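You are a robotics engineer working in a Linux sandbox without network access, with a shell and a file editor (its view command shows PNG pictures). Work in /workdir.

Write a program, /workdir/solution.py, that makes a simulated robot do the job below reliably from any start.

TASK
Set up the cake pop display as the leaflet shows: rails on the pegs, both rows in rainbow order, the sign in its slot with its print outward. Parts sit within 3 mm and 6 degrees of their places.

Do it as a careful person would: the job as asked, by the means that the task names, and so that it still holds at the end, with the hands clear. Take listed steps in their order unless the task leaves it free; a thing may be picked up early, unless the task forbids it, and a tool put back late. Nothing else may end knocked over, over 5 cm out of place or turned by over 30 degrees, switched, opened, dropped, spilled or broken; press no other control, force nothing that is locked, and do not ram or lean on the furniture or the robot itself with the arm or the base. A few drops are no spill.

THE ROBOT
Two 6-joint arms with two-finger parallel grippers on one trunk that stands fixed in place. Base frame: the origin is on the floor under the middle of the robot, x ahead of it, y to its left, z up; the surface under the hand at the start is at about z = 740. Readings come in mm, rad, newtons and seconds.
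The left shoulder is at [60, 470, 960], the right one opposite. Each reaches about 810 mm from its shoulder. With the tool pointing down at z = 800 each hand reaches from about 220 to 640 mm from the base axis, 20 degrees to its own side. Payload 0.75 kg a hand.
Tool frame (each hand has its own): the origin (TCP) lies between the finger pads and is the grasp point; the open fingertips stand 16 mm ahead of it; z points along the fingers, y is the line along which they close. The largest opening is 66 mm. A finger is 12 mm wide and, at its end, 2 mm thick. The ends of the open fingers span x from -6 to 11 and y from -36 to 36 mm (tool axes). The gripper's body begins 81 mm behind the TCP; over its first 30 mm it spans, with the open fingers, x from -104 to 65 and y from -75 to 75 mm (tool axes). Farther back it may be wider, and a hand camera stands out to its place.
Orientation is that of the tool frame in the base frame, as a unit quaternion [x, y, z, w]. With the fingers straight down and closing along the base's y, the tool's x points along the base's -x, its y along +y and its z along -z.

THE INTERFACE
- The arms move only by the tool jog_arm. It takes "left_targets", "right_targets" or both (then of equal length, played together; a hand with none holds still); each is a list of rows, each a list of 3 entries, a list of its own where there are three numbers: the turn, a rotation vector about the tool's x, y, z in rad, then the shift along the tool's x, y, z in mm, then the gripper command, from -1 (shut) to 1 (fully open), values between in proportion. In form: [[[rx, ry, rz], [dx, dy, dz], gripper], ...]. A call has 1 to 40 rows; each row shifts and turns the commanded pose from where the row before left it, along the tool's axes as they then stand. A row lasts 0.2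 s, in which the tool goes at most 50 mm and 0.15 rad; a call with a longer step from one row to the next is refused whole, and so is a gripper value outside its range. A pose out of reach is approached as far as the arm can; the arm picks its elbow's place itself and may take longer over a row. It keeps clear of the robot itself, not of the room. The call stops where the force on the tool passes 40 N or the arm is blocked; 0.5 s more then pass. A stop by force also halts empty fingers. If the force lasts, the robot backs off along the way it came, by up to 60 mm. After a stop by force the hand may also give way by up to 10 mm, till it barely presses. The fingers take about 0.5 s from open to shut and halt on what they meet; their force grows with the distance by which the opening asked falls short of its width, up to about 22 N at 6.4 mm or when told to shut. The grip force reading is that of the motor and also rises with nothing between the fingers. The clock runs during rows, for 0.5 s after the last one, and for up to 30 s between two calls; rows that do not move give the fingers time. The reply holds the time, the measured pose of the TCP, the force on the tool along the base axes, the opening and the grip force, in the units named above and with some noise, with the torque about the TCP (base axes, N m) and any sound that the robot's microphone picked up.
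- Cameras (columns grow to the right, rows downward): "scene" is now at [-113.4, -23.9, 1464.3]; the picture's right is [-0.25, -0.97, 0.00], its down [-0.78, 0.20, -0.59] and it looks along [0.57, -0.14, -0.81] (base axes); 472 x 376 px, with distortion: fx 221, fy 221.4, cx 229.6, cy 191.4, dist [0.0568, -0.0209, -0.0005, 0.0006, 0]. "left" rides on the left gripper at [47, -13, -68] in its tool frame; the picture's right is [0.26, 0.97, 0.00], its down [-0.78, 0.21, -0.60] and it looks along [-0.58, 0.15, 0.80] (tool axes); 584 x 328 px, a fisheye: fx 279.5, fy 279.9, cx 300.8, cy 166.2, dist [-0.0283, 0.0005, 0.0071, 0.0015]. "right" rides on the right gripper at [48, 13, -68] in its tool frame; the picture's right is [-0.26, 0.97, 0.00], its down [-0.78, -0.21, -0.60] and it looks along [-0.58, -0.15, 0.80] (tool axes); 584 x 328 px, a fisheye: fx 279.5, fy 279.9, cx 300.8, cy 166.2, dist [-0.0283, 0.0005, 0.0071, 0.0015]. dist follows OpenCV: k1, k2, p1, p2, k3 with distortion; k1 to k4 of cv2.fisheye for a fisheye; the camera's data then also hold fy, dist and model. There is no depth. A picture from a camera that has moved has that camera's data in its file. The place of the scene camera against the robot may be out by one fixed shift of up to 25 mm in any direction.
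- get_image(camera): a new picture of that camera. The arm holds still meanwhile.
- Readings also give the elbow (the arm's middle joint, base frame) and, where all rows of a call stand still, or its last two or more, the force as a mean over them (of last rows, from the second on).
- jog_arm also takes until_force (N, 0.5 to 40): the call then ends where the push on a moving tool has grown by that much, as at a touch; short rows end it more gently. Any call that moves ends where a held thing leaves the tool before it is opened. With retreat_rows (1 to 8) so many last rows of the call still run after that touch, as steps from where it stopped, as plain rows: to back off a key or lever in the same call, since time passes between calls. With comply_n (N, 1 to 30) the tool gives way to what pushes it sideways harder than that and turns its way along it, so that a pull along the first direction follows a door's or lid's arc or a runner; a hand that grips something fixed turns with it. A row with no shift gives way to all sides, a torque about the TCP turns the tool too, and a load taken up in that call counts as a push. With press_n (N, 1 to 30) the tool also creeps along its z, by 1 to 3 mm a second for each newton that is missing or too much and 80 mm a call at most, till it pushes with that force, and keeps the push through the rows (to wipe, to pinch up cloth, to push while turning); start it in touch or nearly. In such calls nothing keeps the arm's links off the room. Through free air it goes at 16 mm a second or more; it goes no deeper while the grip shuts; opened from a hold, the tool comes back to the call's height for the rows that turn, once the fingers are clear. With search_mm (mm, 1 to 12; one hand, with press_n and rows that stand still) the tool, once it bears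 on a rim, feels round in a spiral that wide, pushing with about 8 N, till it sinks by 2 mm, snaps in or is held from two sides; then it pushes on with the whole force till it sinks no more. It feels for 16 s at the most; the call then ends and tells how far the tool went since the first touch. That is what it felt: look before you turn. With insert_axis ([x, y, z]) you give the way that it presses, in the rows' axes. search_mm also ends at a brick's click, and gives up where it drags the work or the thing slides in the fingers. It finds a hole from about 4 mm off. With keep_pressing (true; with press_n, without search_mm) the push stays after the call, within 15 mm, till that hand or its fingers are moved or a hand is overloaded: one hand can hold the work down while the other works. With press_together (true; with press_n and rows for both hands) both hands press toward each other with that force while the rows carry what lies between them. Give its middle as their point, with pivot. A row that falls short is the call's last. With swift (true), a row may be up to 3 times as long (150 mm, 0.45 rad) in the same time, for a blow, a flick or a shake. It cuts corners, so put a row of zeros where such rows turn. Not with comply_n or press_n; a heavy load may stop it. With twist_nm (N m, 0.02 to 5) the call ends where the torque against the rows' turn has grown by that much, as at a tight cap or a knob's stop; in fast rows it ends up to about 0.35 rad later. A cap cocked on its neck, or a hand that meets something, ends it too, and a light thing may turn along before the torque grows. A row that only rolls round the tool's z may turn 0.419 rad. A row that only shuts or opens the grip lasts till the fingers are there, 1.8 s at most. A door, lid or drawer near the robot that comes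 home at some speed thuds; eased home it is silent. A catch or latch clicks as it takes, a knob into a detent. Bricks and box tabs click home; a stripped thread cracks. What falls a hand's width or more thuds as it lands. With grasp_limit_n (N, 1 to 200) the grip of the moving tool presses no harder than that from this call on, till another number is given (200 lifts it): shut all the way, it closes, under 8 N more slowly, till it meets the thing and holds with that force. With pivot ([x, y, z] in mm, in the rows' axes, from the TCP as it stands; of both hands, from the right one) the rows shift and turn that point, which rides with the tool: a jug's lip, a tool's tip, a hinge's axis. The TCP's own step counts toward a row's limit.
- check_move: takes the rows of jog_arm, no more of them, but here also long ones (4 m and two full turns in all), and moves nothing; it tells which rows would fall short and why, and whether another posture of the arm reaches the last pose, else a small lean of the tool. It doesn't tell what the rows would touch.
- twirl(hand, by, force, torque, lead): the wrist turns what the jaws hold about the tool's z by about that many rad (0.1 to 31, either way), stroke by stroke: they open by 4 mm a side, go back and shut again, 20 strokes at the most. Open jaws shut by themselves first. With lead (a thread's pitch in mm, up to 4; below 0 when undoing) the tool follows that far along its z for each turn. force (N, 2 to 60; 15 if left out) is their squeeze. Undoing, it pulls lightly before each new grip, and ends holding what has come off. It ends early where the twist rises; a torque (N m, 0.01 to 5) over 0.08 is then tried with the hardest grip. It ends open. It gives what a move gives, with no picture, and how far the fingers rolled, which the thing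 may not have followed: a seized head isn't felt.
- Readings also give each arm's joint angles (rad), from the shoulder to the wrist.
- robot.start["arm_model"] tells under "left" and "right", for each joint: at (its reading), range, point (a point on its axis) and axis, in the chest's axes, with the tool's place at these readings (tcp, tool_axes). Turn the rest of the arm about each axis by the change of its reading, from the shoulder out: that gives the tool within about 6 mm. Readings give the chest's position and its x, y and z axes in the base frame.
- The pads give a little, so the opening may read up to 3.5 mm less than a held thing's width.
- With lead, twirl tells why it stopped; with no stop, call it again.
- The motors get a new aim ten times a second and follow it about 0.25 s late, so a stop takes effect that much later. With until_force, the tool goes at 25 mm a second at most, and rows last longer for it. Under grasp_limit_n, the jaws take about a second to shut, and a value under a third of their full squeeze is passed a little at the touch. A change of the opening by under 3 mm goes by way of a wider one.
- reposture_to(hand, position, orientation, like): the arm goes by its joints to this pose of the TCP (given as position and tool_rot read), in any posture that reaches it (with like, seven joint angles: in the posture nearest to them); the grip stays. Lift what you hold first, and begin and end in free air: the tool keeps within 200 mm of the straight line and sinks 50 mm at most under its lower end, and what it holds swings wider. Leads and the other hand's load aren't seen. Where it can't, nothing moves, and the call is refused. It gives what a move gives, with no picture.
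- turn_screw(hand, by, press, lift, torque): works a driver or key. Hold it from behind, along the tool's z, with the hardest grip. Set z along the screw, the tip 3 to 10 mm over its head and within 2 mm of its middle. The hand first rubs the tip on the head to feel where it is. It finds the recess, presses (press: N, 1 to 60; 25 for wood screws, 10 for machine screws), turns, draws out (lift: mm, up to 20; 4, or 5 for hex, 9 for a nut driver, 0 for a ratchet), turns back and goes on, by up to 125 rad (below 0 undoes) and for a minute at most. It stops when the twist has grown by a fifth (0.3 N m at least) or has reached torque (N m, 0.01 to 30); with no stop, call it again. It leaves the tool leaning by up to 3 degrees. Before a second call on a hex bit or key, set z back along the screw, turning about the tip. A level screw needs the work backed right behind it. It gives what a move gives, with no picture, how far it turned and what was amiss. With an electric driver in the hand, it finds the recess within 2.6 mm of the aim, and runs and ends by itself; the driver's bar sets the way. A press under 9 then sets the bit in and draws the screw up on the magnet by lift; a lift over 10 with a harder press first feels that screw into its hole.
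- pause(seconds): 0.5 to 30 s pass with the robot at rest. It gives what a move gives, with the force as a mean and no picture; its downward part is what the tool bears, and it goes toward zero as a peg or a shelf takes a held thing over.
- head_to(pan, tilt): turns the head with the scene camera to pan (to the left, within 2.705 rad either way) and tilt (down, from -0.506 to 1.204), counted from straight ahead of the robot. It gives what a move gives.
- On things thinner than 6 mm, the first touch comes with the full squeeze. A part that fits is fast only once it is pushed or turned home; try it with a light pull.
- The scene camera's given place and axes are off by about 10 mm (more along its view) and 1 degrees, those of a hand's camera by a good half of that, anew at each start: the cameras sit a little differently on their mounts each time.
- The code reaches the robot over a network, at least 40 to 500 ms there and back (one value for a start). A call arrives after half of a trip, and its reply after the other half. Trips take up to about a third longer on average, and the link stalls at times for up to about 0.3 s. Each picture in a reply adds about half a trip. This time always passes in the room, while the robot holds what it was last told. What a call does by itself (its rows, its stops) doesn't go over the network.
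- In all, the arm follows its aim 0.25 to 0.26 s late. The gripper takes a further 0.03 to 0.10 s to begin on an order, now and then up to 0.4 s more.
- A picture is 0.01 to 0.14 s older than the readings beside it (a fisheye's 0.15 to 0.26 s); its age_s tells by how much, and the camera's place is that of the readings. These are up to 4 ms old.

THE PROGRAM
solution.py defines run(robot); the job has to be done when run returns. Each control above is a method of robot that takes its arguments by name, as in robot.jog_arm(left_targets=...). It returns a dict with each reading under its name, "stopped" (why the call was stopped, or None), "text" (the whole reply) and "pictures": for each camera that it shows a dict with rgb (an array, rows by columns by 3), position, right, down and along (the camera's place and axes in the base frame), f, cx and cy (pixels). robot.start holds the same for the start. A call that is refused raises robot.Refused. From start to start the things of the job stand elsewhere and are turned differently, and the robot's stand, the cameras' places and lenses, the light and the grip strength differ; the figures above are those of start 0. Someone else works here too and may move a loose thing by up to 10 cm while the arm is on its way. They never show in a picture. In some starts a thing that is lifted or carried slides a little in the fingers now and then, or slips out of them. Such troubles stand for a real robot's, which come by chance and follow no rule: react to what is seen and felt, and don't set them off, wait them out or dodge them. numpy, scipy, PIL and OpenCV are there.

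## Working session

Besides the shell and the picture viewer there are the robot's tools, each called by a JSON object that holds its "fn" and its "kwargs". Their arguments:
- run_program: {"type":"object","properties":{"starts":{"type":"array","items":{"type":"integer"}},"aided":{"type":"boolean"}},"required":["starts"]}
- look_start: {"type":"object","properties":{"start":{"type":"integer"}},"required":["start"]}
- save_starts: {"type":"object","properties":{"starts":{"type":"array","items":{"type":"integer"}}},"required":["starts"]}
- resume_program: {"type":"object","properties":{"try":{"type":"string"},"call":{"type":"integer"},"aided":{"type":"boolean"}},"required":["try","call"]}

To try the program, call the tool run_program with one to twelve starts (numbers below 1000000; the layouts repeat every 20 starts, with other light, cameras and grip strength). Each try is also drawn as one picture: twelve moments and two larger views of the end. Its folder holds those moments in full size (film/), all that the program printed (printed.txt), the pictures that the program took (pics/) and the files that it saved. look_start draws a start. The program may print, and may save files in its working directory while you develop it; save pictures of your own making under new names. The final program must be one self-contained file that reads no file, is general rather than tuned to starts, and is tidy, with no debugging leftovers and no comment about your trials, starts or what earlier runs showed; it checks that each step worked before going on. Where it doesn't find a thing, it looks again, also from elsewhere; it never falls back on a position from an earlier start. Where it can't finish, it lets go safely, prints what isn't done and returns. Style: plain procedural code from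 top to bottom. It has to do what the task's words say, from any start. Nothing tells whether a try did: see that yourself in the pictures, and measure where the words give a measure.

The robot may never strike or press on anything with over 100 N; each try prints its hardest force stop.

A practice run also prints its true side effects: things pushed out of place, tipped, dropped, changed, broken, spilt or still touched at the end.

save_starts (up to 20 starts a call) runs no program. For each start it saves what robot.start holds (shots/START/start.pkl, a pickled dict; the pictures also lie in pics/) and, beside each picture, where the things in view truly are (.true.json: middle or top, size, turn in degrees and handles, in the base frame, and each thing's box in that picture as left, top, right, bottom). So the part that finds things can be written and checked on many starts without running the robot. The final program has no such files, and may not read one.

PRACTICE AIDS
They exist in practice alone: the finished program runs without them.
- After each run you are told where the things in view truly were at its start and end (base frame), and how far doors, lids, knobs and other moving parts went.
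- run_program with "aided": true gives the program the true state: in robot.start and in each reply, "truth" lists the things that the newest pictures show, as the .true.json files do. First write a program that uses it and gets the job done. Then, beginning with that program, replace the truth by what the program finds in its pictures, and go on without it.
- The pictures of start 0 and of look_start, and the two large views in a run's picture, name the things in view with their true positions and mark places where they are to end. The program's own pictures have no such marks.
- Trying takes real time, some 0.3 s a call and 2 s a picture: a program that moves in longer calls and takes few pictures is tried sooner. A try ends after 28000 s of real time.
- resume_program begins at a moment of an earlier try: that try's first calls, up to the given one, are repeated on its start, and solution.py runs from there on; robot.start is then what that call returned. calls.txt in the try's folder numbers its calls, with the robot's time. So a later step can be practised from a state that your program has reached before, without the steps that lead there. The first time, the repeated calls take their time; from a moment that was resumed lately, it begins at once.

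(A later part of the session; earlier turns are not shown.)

{"fn": "run_program", "kwargs": {"starts": [1,3,6,12], "aided": true}}

```text
start 1: the program ran to its end; ended at 918 s after 711 calls; force stops 0; side effects: none; picture: runs/025_start1/film.png
truly, at the start (base frame, mm): stepped display stand middle [489.0, -30.0, 794.0], turned -90.0 degrees; wooden rail middle [363.0, -30.0, 761.0], turned -90.0 degrees; wooden rail middle [295.0, -30.0, 761.0], turned -90.0 degrees; red cake pop middle [408.0, 201.0, 806.0], turned -90.0 degrees; orange cake pop middle [408.0, 263.0, 806.0], turned -90.0 degrees; yellow cake pop middle [528.0, 202.0, 806.0], turned -90.0 degrees; green cake pop middle [468.0, 261.0, 806.0], turned -90.0 degrees; blue cake pop middle [468.0, 201.0, 806.0], turned -90.0 degrees; purple cake pop middle [528.0, 261.0, 806.0], turned -90.0 degrees; red cake pop middle [468.0, -261.0, 805.0], turned -90.0 degrees; orange cake pop middle [468.0, -321.0, 805.0], turned -90.0 degrees; yellow cake pop middle [528.0, -261.0, 805.0], turned -90.0 degrees; green cake pop middle [528.0, -320.0, 805.0], turned -90.0 degrees; blue cake pop middle [408.0, -261.0, 805.0], turned -90.0 degrees; purple cake pop middle [408.0, -321.0, 805.0], turned -90.0 degrees; name sign middle [311.0, -302.0, 774.0], turned -90.0 degrees
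truly, at the end (base frame, mm): stepped display stand middle [489.0, -29.0, 795.0], turned -90.0 degrees; wooden rail middle [535.0, -30.0, 837.0], turned -90.0 degrees; wooden rail middle [476.0, -30.0, 795.0], turned -90.0 degrees; red cake pop middle [538.0, 83.0, 881.0], turned -121.0 degrees; orange cake pop middle [538.0, 36.0, 881.0], turned -113.0 degrees; yellow cake pop middle [479.0, -8.0, 839.0], turned -121.0 degrees; green cake pop middle [479.0, -55.0, 839.0], turned -156.0 degrees; blue cake pop middle [476.0, -101.0, 839.0], turned -131.0 degrees; purple cake pop middle [476.0, -143.0, 839.0], turned -53.0 degrees; red cake pop middle [478.0, 87.0, 839.0], turned -43.0 degrees; orange cake pop middle [476.0, 37.0, 839.0], turned -33.0 degrees; yellow cake pop middle [537.0, -5.0, 881.0], turned -180.0 degrees; green cake pop middle [537.0, -51.0, 881.0], turned 2.0 degrees; blue cake pop middle [537.0, -97.0, 881.0], turned -42.0 degrees; purple cake pop middle [537.0, -142.0, 881.0], turned -63.0 degrees; name sign middle [433.0, -29.0, 773.0], turned -90.0 degrees
Looking again: the end of the stick of pop yellow 1 is not where expected
Looking again: the end of the stick of pop blue 2 is not where expected
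Looking again: the end of the stick of pop blue 2 is not where expected
Looking again: the end of the stick of pop orange 2 is not where expected
Looking again: the end of the stick of pop purple 1 is not where expected
Looking again: no clear way for the left hand
Looking again: no clear way for the left hand
Looking again: the end of the stick of pop orange 1 is not where expected
Looking again: the end of the stick of pop orange 1 is not where expected
Looking again: the end of the stick of pop green 2 is not where expected
The display is set up.
t 916.7 calls 711 cpu 108

start 3: the program ran to its end; ended at 800 s after 644 calls; force stops 0; side effects: none; picture: runs/025_start3/film.png
truly, at the start (base frame, mm): stepped display stand middle [493.0, -53.0, 794.0], turned -87.0 degrees; wooden rail middle [367.0, -59.0, 760.0], turned -87.0 degrees; wooden rail middle [299.0, -62.0, 760.0], turned -87.0 degrees; red cake pop middle [398.0, 177.0, 805.0], turned -87.0 degrees; orange cake pop middle [395.0, 236.0, 805.0], turned -87.0 degrees; yellow cake pop middle [518.0, 182.0, 805.0], turned -87.0 degrees; green cake pop middle [455.0, 239.0, 805.0], turned -87.0 degrees; blue cake pop middle [458.0, 179.0, 805.0], turned -87.0 degrees; purple cake pop middle [515.0, 242.0, 805.0], turned -87.0 degrees; red cake pop middle [479.0, -284.0, 805.0], turned -87.0 degrees; orange cake pop middle [482.0, -344.0, 805.0], turned -87.0 degrees; yellow cake pop middle [539.0, -281.0, 805.0], turned -87.0 degrees; green cake pop middle [542.0, -341.0, 805.0], turned -87.0 degrees; blue cake pop middle [419.0, -287.0, 805.0], turned -87.0 degrees; purple cake pop middle [422.0, -347.0, 805.0], turned -87.0 degrees; name sign middle [328.0, -333.0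, 774.0], turned -87.0 degrees
truly, at the end (base frame, mm): stepped display stand middle [493.0, -53.0, 794.0], turned -87.0 degrees; wooden rail middle [538.0, -51.0, 836.0], turned -87.0 degrees; wooden rail middle [480.0, -53.0, 794.0], turned -87.0 degrees; red cake pop middle [533.0, 64.0, 880.0], turned -128.0 degrees; orange cake pop middle [536.0, 16.0, 880.0], turned -143.0 degrees; yellow cake pop middle [482.0, -32.0, 838.0], turned -120.0 degrees; green cake pop middle [481.0, -79.0, 838.0], turned -155.0 degrees; blue cake pop middle [482.0, -125.0, 838.0], turned -160.0 degrees; purple cake pop middle [483.0, -171.0, 838.0], turned -63.0 degrees; red cake pop middle [477.0, 64.0, 838.0], turned -45.0 degrees; orange cake pop middle [479.0, 18.0, 838.0], turned -75.0 degrees; yellow cake pop middle [539.0, -29.0, 880.0], turned -175.0 degrees; green cake pop middle [542.0, -72.0, 880.0], turned 14.0 degrees; blue cake pop middle [542.0, -118.0, 880.0], turned -81.0 degrees; purple cake pop middle [544.0, -166.0, 880.0], turned -67.0 degrees; name sign middle [437.0, -56.0, 773.0], turned -87.0 degrees
Looking again: the end of the stick of pop yellow 1 is not where expected
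Looking again: the end of the stick of pop blue 1 is not where expected
Looking again: the end of the stick of pop orange 2 is not where expected
Looking again: the end of the stick of pop purple 1 is not where expected
Looking again: no clear way for the left hand
Looking again: no clear way for the left hand
Looking again: pop green 2 could not be lined up
Looking again: out of the left hand's reach
Looking again: out of the left hand's reach
Looking again: out of the left hand's reach
Looking again: out of the left hand's reach
Looking again: out of the left hand's reach
The display is set up.
t 798.8 calls 644 cpu 91

start 6: the program ran to its end; ended at 865 s after 696 calls; force stops 0; side effects: none; picture: runs/025_start6/film.png
truly, at the start (base frame, mm): stepped display stand middle [496.0, -34.0, 794.0], turned -91.0 degrees; wooden rail middle [370.0, -33.0, 761.0], turned -91.0 degrees; wooden rail middle [302.0, -32.0, 761.0], turned -91.0 degrees; red cake pop middle [418.0, 199.0, 806.0], turned -91.0 degrees; orange cake pop middle [418.0, 260.0, 806.0], turned -91.0 degrees; yellow cake pop middle [538.0, 199.0, 806.0], turned -91.0 degrees; green cake pop middle [478.0, 257.0, 806.0], turned -91.0 degrees; blue cake pop middle [478.0, 200.0, 806.0], turned -91.0 degrees; purple cake pop middle [538.0, 256.0, 806.0], turned -91.0 degrees; red cake pop middle [472.0, -264.0, 805.0], turned -91.0 degrees; orange cake pop middle [471.0, -324.0, 805.0], turned -91.0 degrees; yellow cake pop middle [531.0, -266.0, 805.0], turned -91.0 degrees; green cake pop middle [531.0, -325.0, 805.0], turned -91.0 degrees; blue cake pop middle [412.0, -264.0, 805.0], turned -91.0 degrees; purple cake pop middle [411.0, -324.0, 805.0], turned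 -91.0 degrees; name sign middle [314.0, -304.0, 774.0], turned -91.0 degrees
truly, at the end (base frame, mm): stepped display stand middle [496.0, -34.0, 794.0], turned -91.0 degrees; wooden rail middle [541.0, -35.0, 837.0], turned -91.0 degrees; wooden rail middle [484.0, -35.0, 795.0], turned -91.0 degrees; red cake pop middle [542.0, 77.0, 881.0], turned -154.0 degrees; orange cake pop middle [542.0, 31.0, 881.0], turned -154.0 degrees; yellow cake pop middle [486.0, -14.0, 839.0], turned -136.0 degrees; green cake pop middle [485.0, -56.0, 839.0], turned -146.0 degrees; blue cake pop middle [485.0, -102.0, 839.0], turned -146.0 degrees; purple cake pop middle [484.0, -148.0, 838.0], turned -55.0 degrees; red cake pop middle [487.0, 78.0, 839.0], turned -37.0 degrees; orange cake pop middle [486.0, 37.0, 839.0], turned -23.0 degrees; yellow cake pop middle [544.0, -15.0, 881.0], turned -123.0 degrees; green cake pop middle [543.0, -57.0, 881.0], turned 3.0 degrees; blue cake pop middle [542.0, -102.0, 881.0], turned -46.0 degrees; purple cake pop middle [542.0, -149.0, 880.0], turned -62.0 degrees; name sign middle [440.0, -33.0, 773.0], turned -91.0 degrees
Looking again: the end of the stick of pop yellow 2 is not where expected
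Looking again: the end of the stick of pop yellow 2 is not where expected
Looking again: the end of the stick of pop blue 2 is not where expected
Looking again: the end of the stick of pop orange 1 is not where expected
Looking again: no clear way for the left hand
Looking again: no clear way for the left hand
Looking again: pop green 2 could not be lined up
Looking again: pop green 2 could not be lined up
Looking again: the end of the stick of pop green 2 is not where expected
The display is set up.
t 863.7 calls 696 cpu 105

start 12: the program ran to its end; ended at 824 s after 659 calls; force stops 0; side effects: none; picture: runs/025_start12/film.png
truly, at the start (base frame, mm): stepped display stand middle [489.0, -30.0, 794.0], turned -90.0 degrees; wooden rail middle [363.0, -30.0, 761.0], turned -90.0 degrees; wooden rail middle [295.0, -30.0, 761.0], turned -90.0 degrees; red cake pop middle [408.0, 201.0, 806.0], turned -90.0 degrees; orange cake pop middle [408.0, 262.0, 806.0], turned -90.0 degrees; yellow cake pop middle [528.0, 202.0, 806.0], turned -90.0 degrees; green cake pop middle [468.0, 260.0, 806.0], turned -90.0 degrees; blue cake pop middle [468.0, 200.0, 806.0], turned -90.0 degrees; purple cake pop middle [528.0, 260.0, 806.0], turned -90.0 degrees; red cake pop middle [468.0, -261.0, 805.0], turned -90.0 degrees; orange cake pop middle [468.0, -321.0, 805.0], turned -90.0 degrees; yellow cake pop middle [528.0, -261.0, 805.0], turned -90.0 degrees; green cake pop middle [528.0, -321.0, 805.0], turned -90.0 degrees; blue cake pop middle [408.0, -261.0, 805.0], turned -90.0 degrees; purple cake pop middle [408.0, -321.0, 805.0], turned -90.0 degrees; name sign middle [311.0, -302.0, 774.0], turned -90.0 degrees
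truly, at the end (base frame, mm): stepped display stand middle [489.0, -29.0, 795.0], turned -90.0 degrees; wooden rail middle [535.0, -30.0, 837.0], turned -90.0 degrees; wooden rail middle [476.0, -30.0, 795.0], turned -90.0 degrees; red cake pop middle [537.0, 83.0, 881.0], turned -124.0 degrees; orange cake pop middle [536.0, 37.0, 881.0], turned -148.0 degrees; yellow cake pop middle [478.0, -9.0, 839.0], turned -111.0 degrees; green cake pop middle [475.0, -55.0, 839.0], turned -162.0 degrees; blue cake pop middle [478.0, -101.0, 839.0], turned -133.0 degrees; purple cake pop middle [478.0, -143.0, 839.0], turned -31.0 degrees; red cake pop middle [478.0, 87.0, 839.0], turned -39.0 degrees; orange cake pop middle [479.0, 42.0, 839.0], turned -18.0 degrees; yellow cake pop middle [537.0, -4.0, 881.0], turned 157.0 degrees; green cake pop middle [536.0, -51.0, 881.0], turned 1.0 degrees; blue cake pop middle [536.0, -97.0, 881.0], turned -50.0 degrees; purple cake pop middle [533.0, -142.0, 881.0], turned -65.0 degrees; name sign middle [433.0, -30.0, 774.0], turned -90.0 degrees
Looking again: the end of the stick of pop blue 1 is not where expected
Looking again: the end of the stick of pop orange 2 is not where expected
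Looking again: the end of the stick of pop orange 2 is not where expected
Looking again: the end of the stick of pop orange 2 is not where expected
Looking again: no clear way for the left hand
Looking again: no clear way for the left hand
Looking again: no clear way for the left hand
Looking again: no clear way for the left hand
Looking again: the end of the stick of pop purple 1 is not where expected
Looking again: no clear way for the left hand
Looking again: no clear way for the left hand
Looking again: the end of the stick of pop green 1 is not where expected
The display is set up.
t 822.7 calls 659 cpu 105
```

```bash
cd /workdir; ls; ls runs | tail -20; wc -l src/*; cat dev/build.py
```

```text
dev
pics
runs
shots
solution.py
src
start0
tmp
022_start3
022_start4
022_start8
023_start112
023_start113
023_start114
023_start115
023_start116
023_start117
023_start118
023_start119
023_start120
023_start121
023_start122
023_start123
024_start119
025_start1
025_start12
025_start3
025_start6
   70 src/a_head.py
   96 src/b_model.py
  171 src/c_world.py
  321 src/d_see.py
  300 src/e_find.py
  231 src/f_plan.py
  111 src/g_move.py
  601 src/h_job.py
 1901 total
import sys,glob
src=''.join(open(f).read() for f in sorted(glob.glob('/workdir/src/*.py')))
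if sys.argv[1:]==['final']:
    src=''.join(l for l in src.splitlines(True) if not l.rstrip().endswith('#DEV'))
else:
    src+=open('/workdir/dev/devlog.py').read()
    for f in sys.argv[1:]: src+='\n'+open(f).read()
open('/workdir/solution.py','w').write(src)
compile(src,'solution.py','exec');print(len(src.splitlines()),'lines')
```

```bash
cd /workdir; for d in runs/025_*; do echo == $d; grep -v '^  ' $d/printed.txt | cut -c1-160 | head -60; done; cat dev/r8.py; cat dev/lg.py
```

```text
== runs/025_start1
Looking again: the end of the stick of pop yellow 1 is not where expected
Looking again: the end of the stick of pop blue 2 is not where expected
Looking again: the end of the stick of pop blue 2 is not where expected
Looking again: the end of the stick of pop orange 2 is not where expected
Looking again: the end of the stick of pop purple 1 is not where expected
Looking again: no clear way for the left hand
Looking again: no clear way for the left hand
Looking again: the end of the stick of pop orange 1 is not where expected
Looking again: the end of the stick of pop orange 1 is not where expected
Looking again: the end of the stick of pop green 2 is not where expected
The display is set up.
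t 916.7 calls 711 cpu 108
== runs/025_start12
Looking again: the end of the stick of pop blue 1 is not where expected
Looking again: the end of the stick of pop orange 2 is not where expected
Looking again: the end of the stick of pop orange 2 is not where expected
Looking again: the end of the stick of pop orange 2 is not where expected
Looking again: no clear way for the left hand
Looking again: no clear way for the left hand
Looking again: no clear way for the left hand
Looking again: no clear way for the left hand
Looking again: the end of the stick of pop purple 1 is not where expected
Looking again: no clear way for the left hand
Looking again: no clear way for the left hand
Looking again: the end of the stick of pop green 1 is not where expected
The display is set up.
t 822.7 calls 659 cpu 105
== runs/025_start3
Looking again: the end of the stick of pop yellow 1 is not where expected
Looking again: the end of the stick of pop blue 1 is not where expected
Looking again: the end of the stick of pop orange 2 is not where expected
Looking again: the end of the stick of pop purple 1 is not where expected
Looking again: no clear way for the left hand
Looking again: no clear way for the left hand
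Looking again: pop green 2 could not be lined up
Looking again: out of the left hand's reach
Looking again: out of the left hand's reach
Looking again: out of the left hand's reach
Looking again: out of the left hand's reach
Looking again: out of the left hand's reach
The display is set up.
t 798.8 calls 644 cpu 91
== runs/025_start6
Looking again: the end of the stick of pop yellow 2 is not where expected
Looking again: the end of the stick of pop yellow 2 is not where expected
Looking again: the end of the stick of pop blue 2 is not where expected
Looking again: the end of the stick of pop orange 1 is not where expected
Looking again: no clear way for the left hand
Looking again: no clear way for the left hand
Looking again: pop green 2 could not be lined up
Looking again: pop green 2 could not be lined up
Looking again: the end of the stick of pop green 2 is not where expected
The display is set up.
t 863.7 calls 696 cpu 105
# practice only: gives the model of each held pop a wrong tilt once
_place = place
_rng = np.random.default_rng(5)
_done = set()
_carry_over = carry_over
def carry_over(robot, name, holder, mouth):
    if kind_of(name) == "pop" and name not in _done:
        _done.add(name)
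        if len(_done) % 2 == _C["odd"]:
            f = FRAMES[name]; b = carry(f["local"], (0, 0, BALL_HEIGHT)); a = _rng.choice([-1, 1]) * _rng.uniform(0.33, 0.5)
            f["local"] = pose(b, (0, a, 0)) @ pose(-b) @ f["local"]
            note("tilt", round(a, 2))
            raise RuntimeError("practice tilt " + name)
    return _carry_over(robot, name, holder, mouth)
def dev_run(robot):
    _C["odd"] = int(robot.start["pictures"]["scene"]["rgb"].sum()) % 2
    global _rng; _rng = np.random.default_rng(int(robot.start["pictures"]["scene"]["rgb"].sum()))
    _run(robot)
_C["limit"] = 1300
import builtins as _b
def print(*a):
    if "practice" not in str(a): _b.print(*a)
exec(open('/workdir/dev/v.py').read())
def note(*a): pass
def snapshot(*a): pass
def rd(run,s): return glob.glob(f'/workdir/runs/{run:03d}_*start{s}')[0]
_cache={}
def log(run,s):
    if (run,s) not in _cache:
        _cache.clear(); _cache[run,s]=pickle.load(open(rd(run,s)+'/log.pkl','rb'))
    return _cache[run,s]
def getpic(run,s,n):
    e=[e for e in log(run,s) if e[0]==n and e[2]=='call'][0]
    c,p=list(e[5]['pictures'].items())[0]
    k=len([x for x in log(run,s) if x[0]<=n and x[2]=='call' and c in x[5]['pictures']])
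    f=sorted(glob.glob(f'{rd(run,s)}/pics/*_{c}.png'),key=lambda f:int(os.path.basename(f).split('_')[0]))[k]
    return dict(p,camera=c,rgb=np.ascontiguousarray(cv2.imread(f)[...,::-1]))
def setstate(e):
    for store in (FRAMES, THINGS, ARMS, STATE): store.clear()
    e=copy.deepcopy(e)
    FRAMES.update(e[5]);THINGS.extend(e[6]);ARMS.update(e[7]);STATE.update(e[8]);STATE['cov']=STATE['cov'].astype(float)
    return e[3],e[4]
def state(run,s,n): return setstate([e for e in log(run,s) if e[0]==n and e[2]=='state'][0])
def looks(run,s): return [e[0] for e in log(run,s) if e[2]=='state' and e[3]]
def show(run,s,kinds=None,lo=0,hi=9999,skip=('state','call','start','drive')):
    for e in log(run,s):
        if lo<=e[0]<=hi and (e[2] in kinds if kinds else e[2] not in skip):
            print(e[0],e[1],*[str(x).replace('np.float64','').replace('np.int64','').replace('\n','') for x in (e[2:5] if e[2]=='look' else e[2:])])
class Still:
    def __init__(s,p): s.p=p
    def get_image(s,camera): return {'pictures':{camera:s.p}}
def relook(run,s,n,sc=1.2):
    c,w=state(run,s,n);p=getpic(run,s,n)
    try: sh=look(Still(p),c,*w)
    except RuntimeError as e: print(n,e)
    return overlay(p,sc)
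def view(items,cols=2,sc=1.2):
    mont([relook(*i,sc) for i in items],cols,'/workdir/tmp/m.png',1,[str(i) for i in items])
def brief(run,s,lo=0,hi=9999):
    out=''
    f=lambda a:','.join('%.1f'%x for x in np.ravel(a))
    for e in log(run,s):
        if not lo<=e[0]<=hi: continue
        k=e[2]
        if k=='bring': out+=f'\n#{e[0]} t{e[1]:.0f} {e[3]}->{e[4]} {e[5][1]:.0f} {e[6][0]} g{e[6][1]}/{e[6][3]}:'
        elif k=='look' and e[4]: out+=' '+'/'.join('%d'%(100*v) for v in e[4].values())
        elif k=='grip miss': out+=f' G({f(e[3])})'
        elif k=='gap': out+=f' gap{e[3]}'
        elif k=='line': out+=f' L({f(e[4])}'+(f'|{f(e[5])}' if abs(e[5]).max() else '')+f'|{e[6]*1000:.0f})'
        elif k in('bite','down','seated','lean','free'): out+=f' #{e[0]}{k}({f(e[3])})'
        elif k not in ('state','call','start','drive','look'): out+=f' [#{e[0]} {k} '+' '.join(str(x).replace('np.float64','') for x in e[3:])+']'
    print(s,out)
def short(run,s,lo=0,hi=9999):
    out='';n={'G':0,'L':0}
    f=lambda a:','.join('%.1f'%x for x in np.ravel(a))
    for e in log(run,s):
        if not lo<=e[0]<=hi: continue
        k=e[2]
        if k=='bring': out+=f'\n#{e[0]} t{e[1]:.0f} {e[3]} {e[6][0][0]}{e[6][1]}:'
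        elif k=='look' and e[4]: out+=' %d'%(100*min(e[4].values()))
        elif k=='drive': out+='.'
        elif k=='gap': out+=f' gap{e[3]}'
        elif k in('bite','seated','slid','seek','free'): out+=f' #{e[0]}{k[:3]}({f(e[3])})'
        elif k=='missing': out+=f' M#{e[0]}'
        elif k=='trouble': out+=f' [#{e[0]} {e[3]}]'
        elif k=='lost': out+=f' lost{e[3]}'
        elif k=='survey': out+=f' S{e[3]}'
    print(s,out)
def truths(run,s):
    for e in log(run,s):
        if e[2]=='call' and e[3]=='get_image' or e[2]=='call' and 'truth' in e[5]:
            t=e[5].get('truth') or []
            yield e[0],(t['things'] if isinstance(t,dict) else t)
def crop(run,s,n,name=None,sc=2.4,half=(80,70),z=40,both=False):
    c,w=state(run,s,n);name=name or (w[0] if w else held_by(c)[0]);p=getpic(run,s,n)
    try: sh=look(Still(p),c,*w)
    except RuntimeError as e: print(n,e)
    uv=project(p,carry(inv(where(c+' lens'))@where(name),(0,0,z)))
    f=lambda im:np.ascontiguousarray(cv2.getRectSubPix(im,(int(2*half[0]*sc),int(2*half[1]*sc)),tuple(map(float,uv*sc)))[::-1,::-1])
    a=f(overlay(p,sc,flip=False))
    return np.hstack([a,f(cv2.resize(p['rgb'],None,fx=sc,fy=sc,interpolation=cv2.INTER_CUBIC))]) if both else a
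def crops(items,cols=4,**k):
    mont([crop(*i,**k) for i in items],cols,'/workdir/tmp/m.png',1,[str(i) for i in items])
def calls(run,s,lo,hi):
    for e in log(run,s):
        if e[2]=='call' and e[3]=='jog_arm' and lo<=e[0]<=hi:
            h='left' if 'left_targets' in e[4] else 'right'
            print(e[0],e[1],h,e[4][h+'_targets'],*[e[5][h+k] for k in ('_position','_finger_gap','_force')],np.array(e[5][h+'_joint angles'])[JOINTS])
def surveys(run,s): return [e[0] for e in log(run,s) if e[2]=='survey']
def survey_pics(run,s,n):
    state(run,s,n)
    pics=[prepared(getpic(run,s,n+k),c) for k,c in enumerate(CAMERAS)]
    align_all(pics)
    for name in FRAMES:
        if kind_of(name) in HANDLING and name not in THINGS: FRAMES[name]['shape']=pop_shape(name.split()[1]) if kind_of(name)=='pop' else SHAPES[kind_of(name)]
    return pics
def br(*a):
    import io,contextlib,re
    f=io.StringIO()
    with contextlib.redirect_stdout(f): brief(*a)
    print(re.sub(r"\{.*?\}","",f.getvalue()).replace('\n [',' ['))
```

```bash
cd /workdir; cat src/h_job.py
```

```text
# ---------------------------------------------------------------- looking

CREEP = (0.0002, 0.0002, 0.0007, 0.12, 0.12, 0.02)
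SWAY = (0.006, 0.006, 0, 0, 0, 0.02)
SEEN, GLIMPSED = 0.45, 0.33  # the shares of a thing's edges that have to be found


def unsettle(name, turn, shift):
    """Allows for a part having moved: in the fingers about the grip, else on what it stands on."""
    frame = FRAMES[name]
    if frame["parent"] in HANDS:
        tool = inv(frame["local"])
        about_grip = np.zeros((6, 6))
        about_grip[:3, :3] = about_grip[3:, 3:] = tool[:3, :3]
        about_grip[3:, :3] = np.cross(carry(tool, (3, 0, 8)), tool[:3, :3].T).T
        about_grip *= (0.35 * turn, turn, 0.35 * turn, shift, shift / 2, shift)
        STATE["cov"][frame["terms"], frame["terms"]] += about_grip @ about_grip.T
    elif kind_of(name) == "pop":
        loosen(name, (turn / 2, turn / 2, 0, 0, 0, shift / 2))
    else:
        loosen(name, (0, 0, turn / 2, shift, shift, 0))


def look(robot, camera, *wanted, least=SEEN):
    """Corrects the model with a new picture, in which the wanted things have to be found."""
    pic = picture(robot, camera)
    held = held_by("left") + held_by("right")
    for name in THINGS:
        if name in held:
            unsettle(name, 0.008, 0.3)
        else:
            loosen(name, SWAY if kind_of(name) == "pop" else CREEP)
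    held_pops = [name for name in held if kind_of(name) == "pop"]
    names = [name for name in THINGS if name not in held_pops]
    memory = remember()
    snapshot(camera, wanted)  #DEV
    shares = align(pic, names, held_pops)
    missing = [name for name in wanted if shares.get(name, 1) < least]
    if missing:
        note("missing", camera, {name: round(shares[name], 2) for name in missing})  #DEV
        restore(memory)
        doubtful = [name for name in names if set(lineage(name)) & set(missing)]
        align(pic, [name for name in names if name not in doubtful], held_pops + doubtful)
        for name in missing:
            unsettle(name, 0.08, 6)
        align(pic, doubtful, held_pops)
        shares = align(pic, names, held_pops)
        missing = [name for name in wanted if shares.get(name, 1) < least + 0.1 * (name in missing)]
    note("look", camera, {name: round(shares.get(name, 1), 2) for name in wanted}, shares)  #DEV
    if missing:
        restore(memory)
        raise RuntimeError(f"{', '.join(missing)} not seen where expected")
    for name in set(held_pops) & set(held_by(camera)):
        find_ball(pic, name)
    return dict(pic, shares=shares)


def align_all(pics):
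    return [align(pic, THINGS) for pic in pics]


def first_survey(robot):
    """With both arms out of the way, finds all parts; the head turns elsewhere till it shows them."""
    park_both(robot)
    for pan, tilt in ((-0.05, 0.92), (0.15, 0.8), (-0.25, 1.0), (0.0, 1.1)):
        robot.head_to(pan=pan, tilt=tilt)
        memory = remember()
        pics = [picture(robot, camera) for camera in CAMERAS]
        snapshot("right", ())  #DEV
        if find_everything(pics[0]):
            align_all(pics[1:])
            if sort_pops(pics):
                align_all(pics[1:])
                return
        restore(memory)
        THINGS.clear()
    raise RuntimeError("the parts were not found")


def lose(name):
    """Takes a part out of the model; only its last place is kept."""
    set_frame(name, "board", inv(where("board")) @ where(name))
    THINGS.remove(name)
    LOST.append(name)


def find_stick(robot, name):
    """Looks at a fallen pop from several sides to see which way its stick points."""
    hand, votes = nearest_hand(name), np.zeros(len(WAYS))
    for bearings in ((0.5, 0.3, 0.7), (-0.6, -0.3, 0), (1.6, 1.3, 1)):
        choices = [q for q in lookouts(hand, ball_of(name), bearings, (1.1, 0.9, 0.7)) if shows_ball(hand, q, name)]
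        if choices:
            travel(robot, hand, choices[0])
            votes += stick_votes(look(robot, hand, name, least=GLIMPSED), name)
    point_stick(name, votes)


def regain(robot, name):
    """Searches for a lost part from where the hands are, then from nearer to its last place."""
    last = FRAMES[name]["local"]
    for nearer in (False, True) * (2 if kind_of(name) == "pop" else 1):
        for hand in HANDS * nearer:
            take_lookout(robot, hand, where("board") @ pose((*last[:2, 3], 40)), 66)
        pics = [look(robot, camera) for camera in CAMERAS]
        if find_lost_pop(pics, name) if kind_of(name) == "pop" else find_lost_bar(pics, name):
            LOST.remove(name)
            THINGS.append(name)
            align_all(pics)
        park_both(robot)
        if name in THINGS and has_fallen(name):
            try:
                find_stick(robot, name)
            except RuntimeError as trouble:
                print("While searching:", trouble)
                MISTAKEN.append(ball_of(name))
                lose(name)
                set_frame(name, "board", last)
            park_both(robot)
        note("regain", name, name in THINGS, FRAMES[name]["parent"], where(name)[:3, 3].round())  #DEV
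        if name in THINGS:
            return


def survey(robot):
    """With both arms out of the way, checks every part and finds again whatever has been moved or has fallen."""
    park_both(robot)
    for name in list(LOST):
        regain(robot, name)
    pic = picture(robot, "scene")
    snapshot("scene", ())  #DEV
    on_board = [name for name in LOOSE if name in THINGS and FRAMES[name]["parent"] == "board"]
    memory = remember()
    shares = align(pic, THINGS)
    moved = [name for name in on_board if shares[name] < SEEN]
    note("survey", moved, {name: round(shares[name], 2) for name in on_board})  #DEV
    restore(memory)
    for name in moved:
        find(pic, name, 128, 128, 0.6, [other for other in on_board if other not in moved])
    views = [align(pic, THINGS)]
    parts = [name for name in THINGS if kind_of(name) in HANDLING and FRAMES[name]["parent"] not in HANDS]
    for name in parts:
        unsettle(name, 0.04 * (kind_of(name) == "pop"), 0.5)
    views += [look(robot, hand)["shares"] for hand in HANDS]
    note("views", {name: [round(shares[name], 2) for shares in views] for name in parts})  #DEV
    gone = [name for name in parts if np.mean([shares[name] for shares in views]) < 0.42]
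    for name in gone:
        lose(name)
    note("lost", LOST)  #DEV
    for name in gone:
        regain(robot, name)


# ---------------------------------------------------------------- taking and placing

HOVER = 5


def close_in(robot, hand, name, grip, within):
    """Takes the open fingers to a pose on a part and corrects them till a picture shows them there."""
    glide(robot, hand, where(name) @ grip)
    seen, short = False, 0
    for attempt in range(14):
        miss = carry(where(name) @ grip, PAD) - carry(where(hand), PAD)
        note("grip miss", miss.round(1))  #DEV
        was_short, short = short, 0 if seen else miss @ where(hand)[:3, 2]
        if short > 7 or min(short, was_short) > 3.5:
            raise RuntimeError(f"the fingers have met something on their way to {name}")
        if np.linalg.norm(miss @ where(hand)[:3, :3] / within) > 1 + 0.1 * attempt:
            nudge(robot, hand, PAD, miss)
            seen = False
        elif seen:
            return
        else:
            look(robot, hand, name, least=GLIMPSED)
            seen = True
    raise RuntimeError(f"the fingers don't get round {name}")


def comes_loose(robot, name, holder, seat):
    """Eases a held pop upright and half out of its hole. If a rail comes along, both are let down again."""
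    hand, middle = FRAMES[name]["parent"], carry(where(holder) @ seat, (0, 0, 10))
    lean = np.cross(unit(carry(where(name), (0, 0, BALL_HEIGHT)) - middle), (0, 0, 1))
    upright = pose(middle, lean) @ pose(-middle) @ where(hand)
    for lift in (2, 11):
        glide(robot, hand, shifted(upright, (0, 0, lift)), in_air=False)
        note("ease", (where(hand)[:3, 3] - upright[:3, 3]).round(1), (1000 * turn_of(where(hand) @ inv(upright))).round(), (1000 * lean).round())  #DEV
    if kind_of(holder) != "rail":
        return True
    memory, height = remember(), FRAMES[holder]["local"][2, 3]
    loosen(holder, (0.03, 0.03, 0, 1, 1, 4))
    look(robot, hand)
    rise = FRAMES[holder]["local"][2, 3] - height
    note("rise", round(rise, 1))  #DEV
    restore(memory)
    if rise > 3.5:
        glide(robot, hand, upright, in_air=False)
    return rise <= 3.5


def check_ends(robot, name):
    """From close by, a rail looks the same at each of its holes; so the head's camera checks where its ends are."""
    before = FRAMES[name]["local"]
    sweep(picture(robot, "scene"), name, grid(0, 104, 4), [0], 5)
    note("ends", (FRAMES[name]["local"] - before)[:3, 3].round(), STATE["sweep"].round(2))  #DEV
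    if np.linalg.norm((FRAMES[name]["local"] - before)[:3, 3]) > 20:
        loosen(name, FOUND)
        raise RuntimeError(f"{name} has been moved along")
    FRAMES[name]["local"] = before


def pick(robot, name, hand, grip, opening):
    handling = HANDLING[kind_of(name)]
    park(robot, other_hand(hand))
    ARMS[hand]["opening"] = opening
    travel(robot, hand, joints_for(hand, where(name) @ grip @ pose((0, 0, -STAND_OFF))))
    if kind_of(name) == "pop":
        loosen(name, IN_HOLE)
    elif has_rolled(name):
        loosen(name, FOUND)
    planned = inv(where("board")) @ where(name)
    look(robot, hand, name, least=GLIMPSED)
    if np.linalg.norm((where(name) - where("board") @ planned)[:3, 3]) > 9:
        raise RuntimeError(f"{name} has been moved")
    if opening - handling["width"] < 20:
        close_in(robot, hand, name, grip @ pose((0, 0, -26)), (4, (opening - handling["width"]) / 7, 4))
    else:
        glide(robot, hand, where(name) @ grip @ pose((0, 0, -26)))
    close_in(robot, hand, name, grip, (2, 2, 2))
    if name in RAILS and FRAMES[name]["parent"] == "board":
        check_ends(robot, name)
    before = inv(where(hand)) @ where(name)
    set_opening(robot, hand, 0, grasp_limit_n=handling["force"])
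    note("gap", ARMS[hand]["gap"])  #DEV
    if not holds(hand, name):
        set_opening(robot, hand, opening)
        raise RuntimeError(f"{name} is not in the fingers")
    holder, seat = FRAMES[name]["parent"], FRAMES[name]["local"]
    set_frame(name, hand, shifted(before, (0, -carry(before @ grip, PAD)[1], 0)))
    unsettle(name, 0.04, 1.5)
    clear = where(hand)[2, 3] + handling["depth"] + 15
    if kind_of(holder) in ("block", "rail") and not comes_loose(robot, name, holder, seat):
        set_opening(robot, hand, opening)
        set_frame(name, holder, seat, IN_HOLE)
        raise RuntimeError(f"{name} jams in its hole")
    glide(robot, hand, shifted(where(hand), (0, 0, clear - where(hand)[2, 3])), in_air=False)
    check_grip(name)


def holds(hand, name):
    return -4.5 < ARMS[hand]["gap"] - HANDLING[kind_of(name)]["width"] < 4


def check_grip(name):
    """Makes sure that a part is still in the hand."""
    if not holds(FRAMES[name]["parent"], name):
        lose(name)
        raise RuntimeError(f"{name} has left the fingers")


def withdraw(robot, hand):
    nudge(robot, hand, PAD, -STAND_OFF * where(hand)[:3, 2])


def misses(name, goal, at=None):
    """How far the points of a part that must fit are from their goals."""
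    keys = HANDLING[kind_of(name)]["keys"]
    return carry(goal, keys) - carry(where(name) if at is None else at, keys)


def base_of(name):
    """What stands on the board and bears a thing."""
    return list(lineage(name))[-2]


def watch(robot, name, holder, cameras):
    """Looks at a held part over its seat. Gives whether the end that has to go in could be made out."""
    check_grip(name)
    pic = look(robot, cameras[0], name, base_of(holder), least=0.25 if kind_of(name) == "pop" else SEEN)
    for camera in cameras[1:]:
        look(robot, camera)
    level = where(holder)[2, 3] + WOOD_TOP
    return kind_of(name) != "pop" or find_tip(pic, name, level, 4.5) or find_tip(pic, name, level, 24)


def seek_tip(robot, name, holder, cameras):
    """Watches a held part, and moves a pop across the rail till its stick's end shows against the wood.

    Where it doesn't, both hands' cameras measure the stick anew for the next attempt.
    """
    hand = FRAMES[name]["parent"]
    for across in (0, -13, 26):
        if across:
            note("seek", across)  #DEV
            nudge(robot, hand, FRAMES[name]["local"][:3, 3], (across, 0, 3))
        if watch(robot, name, holder, cameras):
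            return
    take_lookout(robot, other_hand(hand), shifted(where(name), (0, 0, 30)), 66)
    nearness = -WAYS @ where(name)[:3, 2]
    point_stick(name, nearness * sum(stick_votes(look(robot, camera), name) for camera in HANDS))
    raise RuntimeError(f"the end of the stick of {name} is not where expected")


def line_up(robot, name, holder, mouth, cameras):
    """Brings a held part to rest where the shoulder alone will let it down into the mouth of its seat."""
    frame, hand = FRAMES[name], FRAMES[name]["parent"]
    seen = watch(robot, name, holder, cameras)
    for attempt in range(30):
        goal, foot, slack = where(holder) @ mouth, frame["local"][:3, 3], 1 + 0.04 * attempt
        q = let_down(hand, true_joints(hand), foot, goal[2, 3])
        landing, height = links(hand, q)[5] @ frame["local"], where(name)[2, 3] - goal[2, 3]
        miss = misses(name, goal, landing)
        skew, lean = miss - miss.mean(0), np.linalg.norm(goal[:3, 2] - landing[:3, 2])
        note("line", attempt, np.r_[miss.mean(0)[:2], height].round(1), skew[0].round(1), round(lean, 3))  #DEV
        if lean > 0.03 * slack or (abs(skew) > np.array((0.6, 0.6, 1.2)) * slack).any():
            q = joints_for(hand, goal @ inv(frame["local"]))
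        elif np.linalg.norm(miss.mean(0)) > 0.65 * slack or abs(height - HOVER) > 2.5:
            q = shift_joints(hand, q, foot, miss.mean(0))
        elif seen:
            return
        else:
            seek_tip(robot, name, holder, cameras)
            seen = True
            continue
        if q[2] - ARMS[hand]["errors"][0, 2] < 0.15:
            break
        drive(robot, hand, let_down(hand, q, foot, goal[2, 3] + HOVER), 0.4)
        seen = False
    raise RuntimeError(f"{name} could not be lined up")


def slides_home(robot, name, holder, mouth, cameras):
    """Opens the fingers just enough to guide the sign. Gives whether it slid down its slot; if not, grips again."""
    hand = FRAMES[name]["parent"]
    set_opening(robot, hand, HANDLING[name]["leave"])
    loosen(name, (0.02, 0.06, 0, 0.5, 0.5, 5))
    look(robot, cameras[0], name)
    note("slid", misses(name, where(holder) @ mouth).round(1))  #DEV
    if misses(name, where(holder) @ mouth)[:, 2].mean() > 4:
        return True
    set_opening(robot, hand, 0)
    loosen(name, (0.02, 0.06, 0.02, 1, 0.5, 1))
    return False


def goes_home(robot, name, holder, release, cameras):
    """Takes a part on to the bottom of its seat and lets go if it got there. Gives whether it did."""
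    hand = FRAMES[name]["parent"]
    grasped = carry(inv(FRAMES[name]["local"]), PAD)
    nudge(robot, hand, PAD, carry(where(holder) @ release, grasped) - carry(where(name), grasped), in_air=False)
    unsettle(name, 0.02, 1)
    watch(robot, name, holder, cameras[:1])
    note("down", misses(name, where(holder) @ release).round(1))  #DEV
    if misses(name, where(holder) @ release)[:, 2].min() < 9 - HANDLING[kind_of(name)]["depth"]:
        return False
    set_opening(robot, hand, HANDLING[kind_of(name)]["leave"])
    return True


def goes_in(robot, name, holder, mouth, release, cameras):
    """Lets a lined-up part down a little, and all the way if it entered. If it didn't, it is lifted again."""
    hand, handling = FRAMES[name]["parent"], HANDLING[kind_of(name)]
    foot, level = FRAMES[name]["local"][:3, 3], (where(holder) @ mouth)[2, 3]
    for bite in handling["bite"] + np.array([0, 3, 6]):
        drive(robot, hand, let_down(hand, true_joints(hand), foot, level - bite), 0.3, in_air=False)
        if where(name)[2, 3] < level - handling["bite"] + 2.8:
            break
    unsettle(name, 0.02, 1)
    seen = watch(robot, name, holder, cameras)
    miss = misses(name, where(holder) @ mouth)
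    depth, aside = miss[:, 2].min(), abs(miss[:, :2]).max()
    note("bite", miss.round(1), seen)  #DEV
    if name == "sign":
        if depth > -3 and aside < 3.5 and slides_home(robot, name, holder, mouth, cameras):
            return True
    elif seen and depth > 3.2 and aside < 2.5 and goes_home(robot, name, holder, release, cameras):
        return True
    drive(robot, hand, let_down(hand, true_joints(hand), foot, level + HOVER + 2), 0.4, in_air=False)
    unsettle(name, 0.02, 1)
    return False


def carry_over(robot, name, holder, mouth):
    """Takes a held part over its seat, which is checked from higher up. Gives the cameras that watch it."""
    frame, hand = FRAMES[name], FRAMES[name]["parent"]
    near, cameras = shifted(mouth, (0, 0, 13)), [hand]
    q = joints_for(hand, where(holder) @ near @ inv(frame["local"]))
    travel(robot, hand, shift_joints(hand, q, frame["local"][:3, 3], (0, 0, HANDLING[kind_of(name)]["over"])))
    check_grip(name)
    unsettle(name, 0.04, 1.5)
    if kind_of(name) != "pop":
        cameras.insert(0, other_hand(hand))
        take_lookout(robot, cameras[0], where(holder) @ mouth, 16)
        check_grip(name)
    look(robot, cameras[0], name, base_of(holder), least=GLIMPSED)
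    travel(robot, hand, joints_for(hand, where(holder) @ near @ inv(frame["local"])))
    unsettle(name, 0.02, 1)
    return cameras


def turn_costs(name, goal):
    """The cost of setting a held part down at a pose, for each of its equivalent turns."""
    frame, handling = FRAMES[name], HANDLING[kind_of(name)]
    grips = inv(frame["local"])[None]
    return grip_costs(frame["parent"], name, goal @ handling["release"], grips, handling["leave"])[0]


def place(robot, name, holder, seat):
    frame, handling = FRAMES[name], HANDLING[kind_of(name)]
    hand, release = frame["parent"], seat @ handling["release"]
    mouth = shifted(release, (0, 0, handling["depth"] - handling["release"][2, 3]))
    turn = handling["turns"][turn_costs(name, where(holder) @ seat).argmin()]
    set_frame(name, hand, frame["local"] @ spin(2, -turn))
    cameras = carry_over(robot, name, holder, mouth)
    for _ in range(7):
        line_up(robot, name, holder, mouth, cameras)
        if goes_in(robot, name, holder, mouth, release, cameras):
            break
    else:
        raise RuntimeError(f"{name} does not go in")
    set_frame(name, holder, seat, IN_HOLE if kind_of(name) == "pop" else IN_SLOT)
    loosen(name, (0.02 * (name == "sign"), 0, 0, 0, 0, 3 * (kind_of(name) != "pop")))
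    withdraw(robot, hand)
    look(robot, cameras[0], name)
    note("seated", misses(name, where(holder) @ seat).round(1), turn_of(frame["local"]).round(3))  #DEV


def set_down(robot, name):
    """Lays a held part on the board. How it comes to lie is left to the next survey."""
    hand, tool = FRAMES[name]["parent"], plan_set_down(name)
    travel(robot, hand, joints_for(hand, shifted(tool, (0, 0, 20))))
    glide(robot, hand, tool, in_air=False)
    set_opening(robot, hand, HANDLING[kind_of(name)]["width"] + 9)
    note("set down", where(name)[:3, 3].round(), turn_of(where(name)).round(2))  #DEV
    lose(name)
    withdraw(robot, hand)


# ---------------------------------------------------------------- the job


def in_place(name, holder, seat):
    """A part that is in the fingers, on something else, rolled over or lost is not in place."""
    miss = np.linalg.norm(misses(name, where(holder) @ seat), axis=1).max()
    return FRAMES[name]["parent"] == holder and not has_rolled(name) and miss < (9 if kind_of(name) == "pop" else 3)


def rail_of(row):
    return next((name for name in RAILS if in_place(name, "stand", pose(RAIL_SEATS[row]))), None)


def nearest_hand(name):
    return min(HANDS, key=lambda hand: reach_to(hand, where(name)))


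def in_block(name):
    return kind_of(FRAMES[name]["parent"]) == "block"


def is_caught(name):
    """Whether a fallen pop lies under another one's ball, which it would take along when lifted."""
    line = carry(where(name), np.outer(np.linspace(0, BALL_HEIGHT, 20), (0, 0, 1)))
    return any(np.linalg.norm((line - ball_of(other))[:, :2], axis=1).min() < BALL_RADIUS + 8
               for other in THINGS if kind_of(other) == "pop" and not has_fallen(other))


def open_moves():
    """The moves that are left of the first unfinished step, the most urgent first: part, holder and seat."""
    for row in ("front", "back"):
        if not rail_of(row):
            spare = [name for name in THINGS if kind_of(name) == "rail" and name not in map(rail_of, RAIL_SEATS)]
            spare.sort(key=lambda name: (FRAMES[name]["parent"] == "board", has_rolled(name), where(name)[0, 3]))
            return [(name, "stand", pose(RAIL_SEATS[row])) for name in spare if "rail" not in map(kind_of, LOST)]
    spare = [name for name in THINGS + LOST if kind_of(name) == "pop"]
    for row in ("back", "front"):
        rail, moves = rail_of(row), []
        for colour, seat in zip(RAINBOW, hole_seats(rail)):
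            goal = where(rail) @ seat
            *_, name = min((not in_place(pop, rail, seat), pop in LOST, has_fallen(pop), in_block(pop),
                            reach_to(nearest_hand(pop), goal), pop) for pop in spare if colour in pop)
            fit = [pop for pop in spare if colour in pop and pop in THINGS and (pop == name or has_fallen(pop))]
            spare.remove(name)
            for pop in [] if in_place(name, rail, seat) else fit:
                hand = nearest_hand(pop)
                rank = (in_block(pop), hand != STATE.get("busy"), -reach_to(hand, goal))
                moves.append((rank, (pop, rail, seat)))
        if moves:
            return [move for _, move in sorted(moves, key=lambda ranked: ranked[0])]
    move = ("sign", "stand", pose(SIGN_SEAT))
    return [] if "sign" in LOST or in_place(*move) else [move]


def free_holes():
    """The rails' empty holes, first those that both hands reach best."""
    holes = empty_holes([rail for rail in map(rail_of, RAIL_SEATS) if rail])
    return sorted(holes, key=lambda hole: max(reach_to(hand, where(hole[0]) @ hole[1]) for hand in HANDS))


def spare_seats(name):
    """Where a part can be put for a while."""
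    return free_holes() + empty_holes(BLOCKS) if kind_of(name) == "pop" else []


def put_into(robot, name, seats):
    """Puts a held part into the first of some seats that its grip allows, or else lays it down."""
    for holder, seat in seats:
        if not has_rolled(name) and np.isfinite(turn_costs(name, where(holder) @ seat).min()):
            place(robot, name, holder, seat)
            return
    set_down(robot, name)
    raise RuntimeError(f"{name} had to be laid down")


def next_move(robot):
    """Takes a part to its seat, or a pop that no one grip gets there to another hole first."""
    moves = open_moves()
    for name in held_by("left") + held_by("right"):
        STATE["tries"] += 1
        goals = [goal for part, *goal in moves if part == name and (STATE["tries"] < 4 or name == "sign")]
        put_into(robot, name, goals + spare_seats(name))
        return
    for name, *goal in moves:
        options = [(goal, np.inf)]
        if in_block(name):
            options = [(goal, EASY_GRIP)] + [(hole, np.inf) for hole in free_holes()]
        elif has_fallen(name):
            options = [(hole, np.inf) for hole in [goal] + spare_seats(name) if not is_caught(name)]
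        elif name in RAILS:
            options = options * (not has_rolled(name)) + [((name, np.eye(4)), np.inf)]
        for (holder, seat), worst in options:
            plan = plan_grip(name, where(holder) @ seat, worst)
            if plan:
                STATE.update(busy=plan[0], tries=0)
                note("bring", name, holder, seat[:3, 3], STATE["plan"])  #DEV
                pick(robot, name, *plan)
                return
    raise RuntimeError(f"no hand can bring {moves[0][0]} to its place")


def back_off(robot):
    """Draws the hands, and what they hold, straight out of whatever they are in."""
    for hand in HANDS:
        for name in held_by(hand):
            if holds(hand, name):
                nudge(robot, hand, FRAMES[name]["local"][:3, 3], (0, 0, 12), in_air=False)
                glide(robot, hand, shifted(where(hand), (0, 0, 20)), in_air=False)
            else:
                lose(name)
        if not held_by(hand) and where(hand)[2, 3] < BOARD_HEIGHT + 190:
            withdraw(robot, hand)


def let_go(robot):
    """Puts away or lays down what the hands still hold, and takes them out of the way."""
    for hand, attempt in itertools.product(HANDS, range(3)):
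        try:
            for name in held_by(hand):
                check_grip(name)
                put_into(robot, name, [] if attempt else spare_seats(name))
            park(robot, hand)
        except (RuntimeError, robot.Refused) as trouble:
            print("While letting go:", trouble)


def left_undone():
    undone = []
    for row in ("back", "front"):
        rail = rail_of(row)
        if rail:
            undone += [f"the {colour} pop of the {row} row" for colour, seat in zip(RAINBOW, hole_seats(rail))
                       if not any(colour in name and in_place(name, rail, seat) for name in THINGS)]
        else:
            undone.append(f"the {row} rail with its row")
    return undone + ["the sign"] * (not in_place("sign", "stand", pose(SIGN_SEAT)))


def run(robot):
    new_model(robot.start)
    troubles = []
    for _ in range(20):
        try:
            if THINGS:
                back_off(robot)
                survey(robot)
            else:
                first_survey(robot)
            while open_moves():
                next_move(robot)
            survey(robot)
            if not open_moves():
                break
        except (RuntimeError, robot.Refused) as trouble:
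            print("Looking again:", trouble)
            note("trouble", str(trouble))  #DEV
            troubles.append(str(trouble))
            if troubles[-6:].count(troubles[-1]) == 6:
                break
    let_go(robot)
    undone = left_undone() if THINGS else ["the whole display"]
    print("Not done: " + ", ".join(undone) + "." if undone else "The display is set up.")
```

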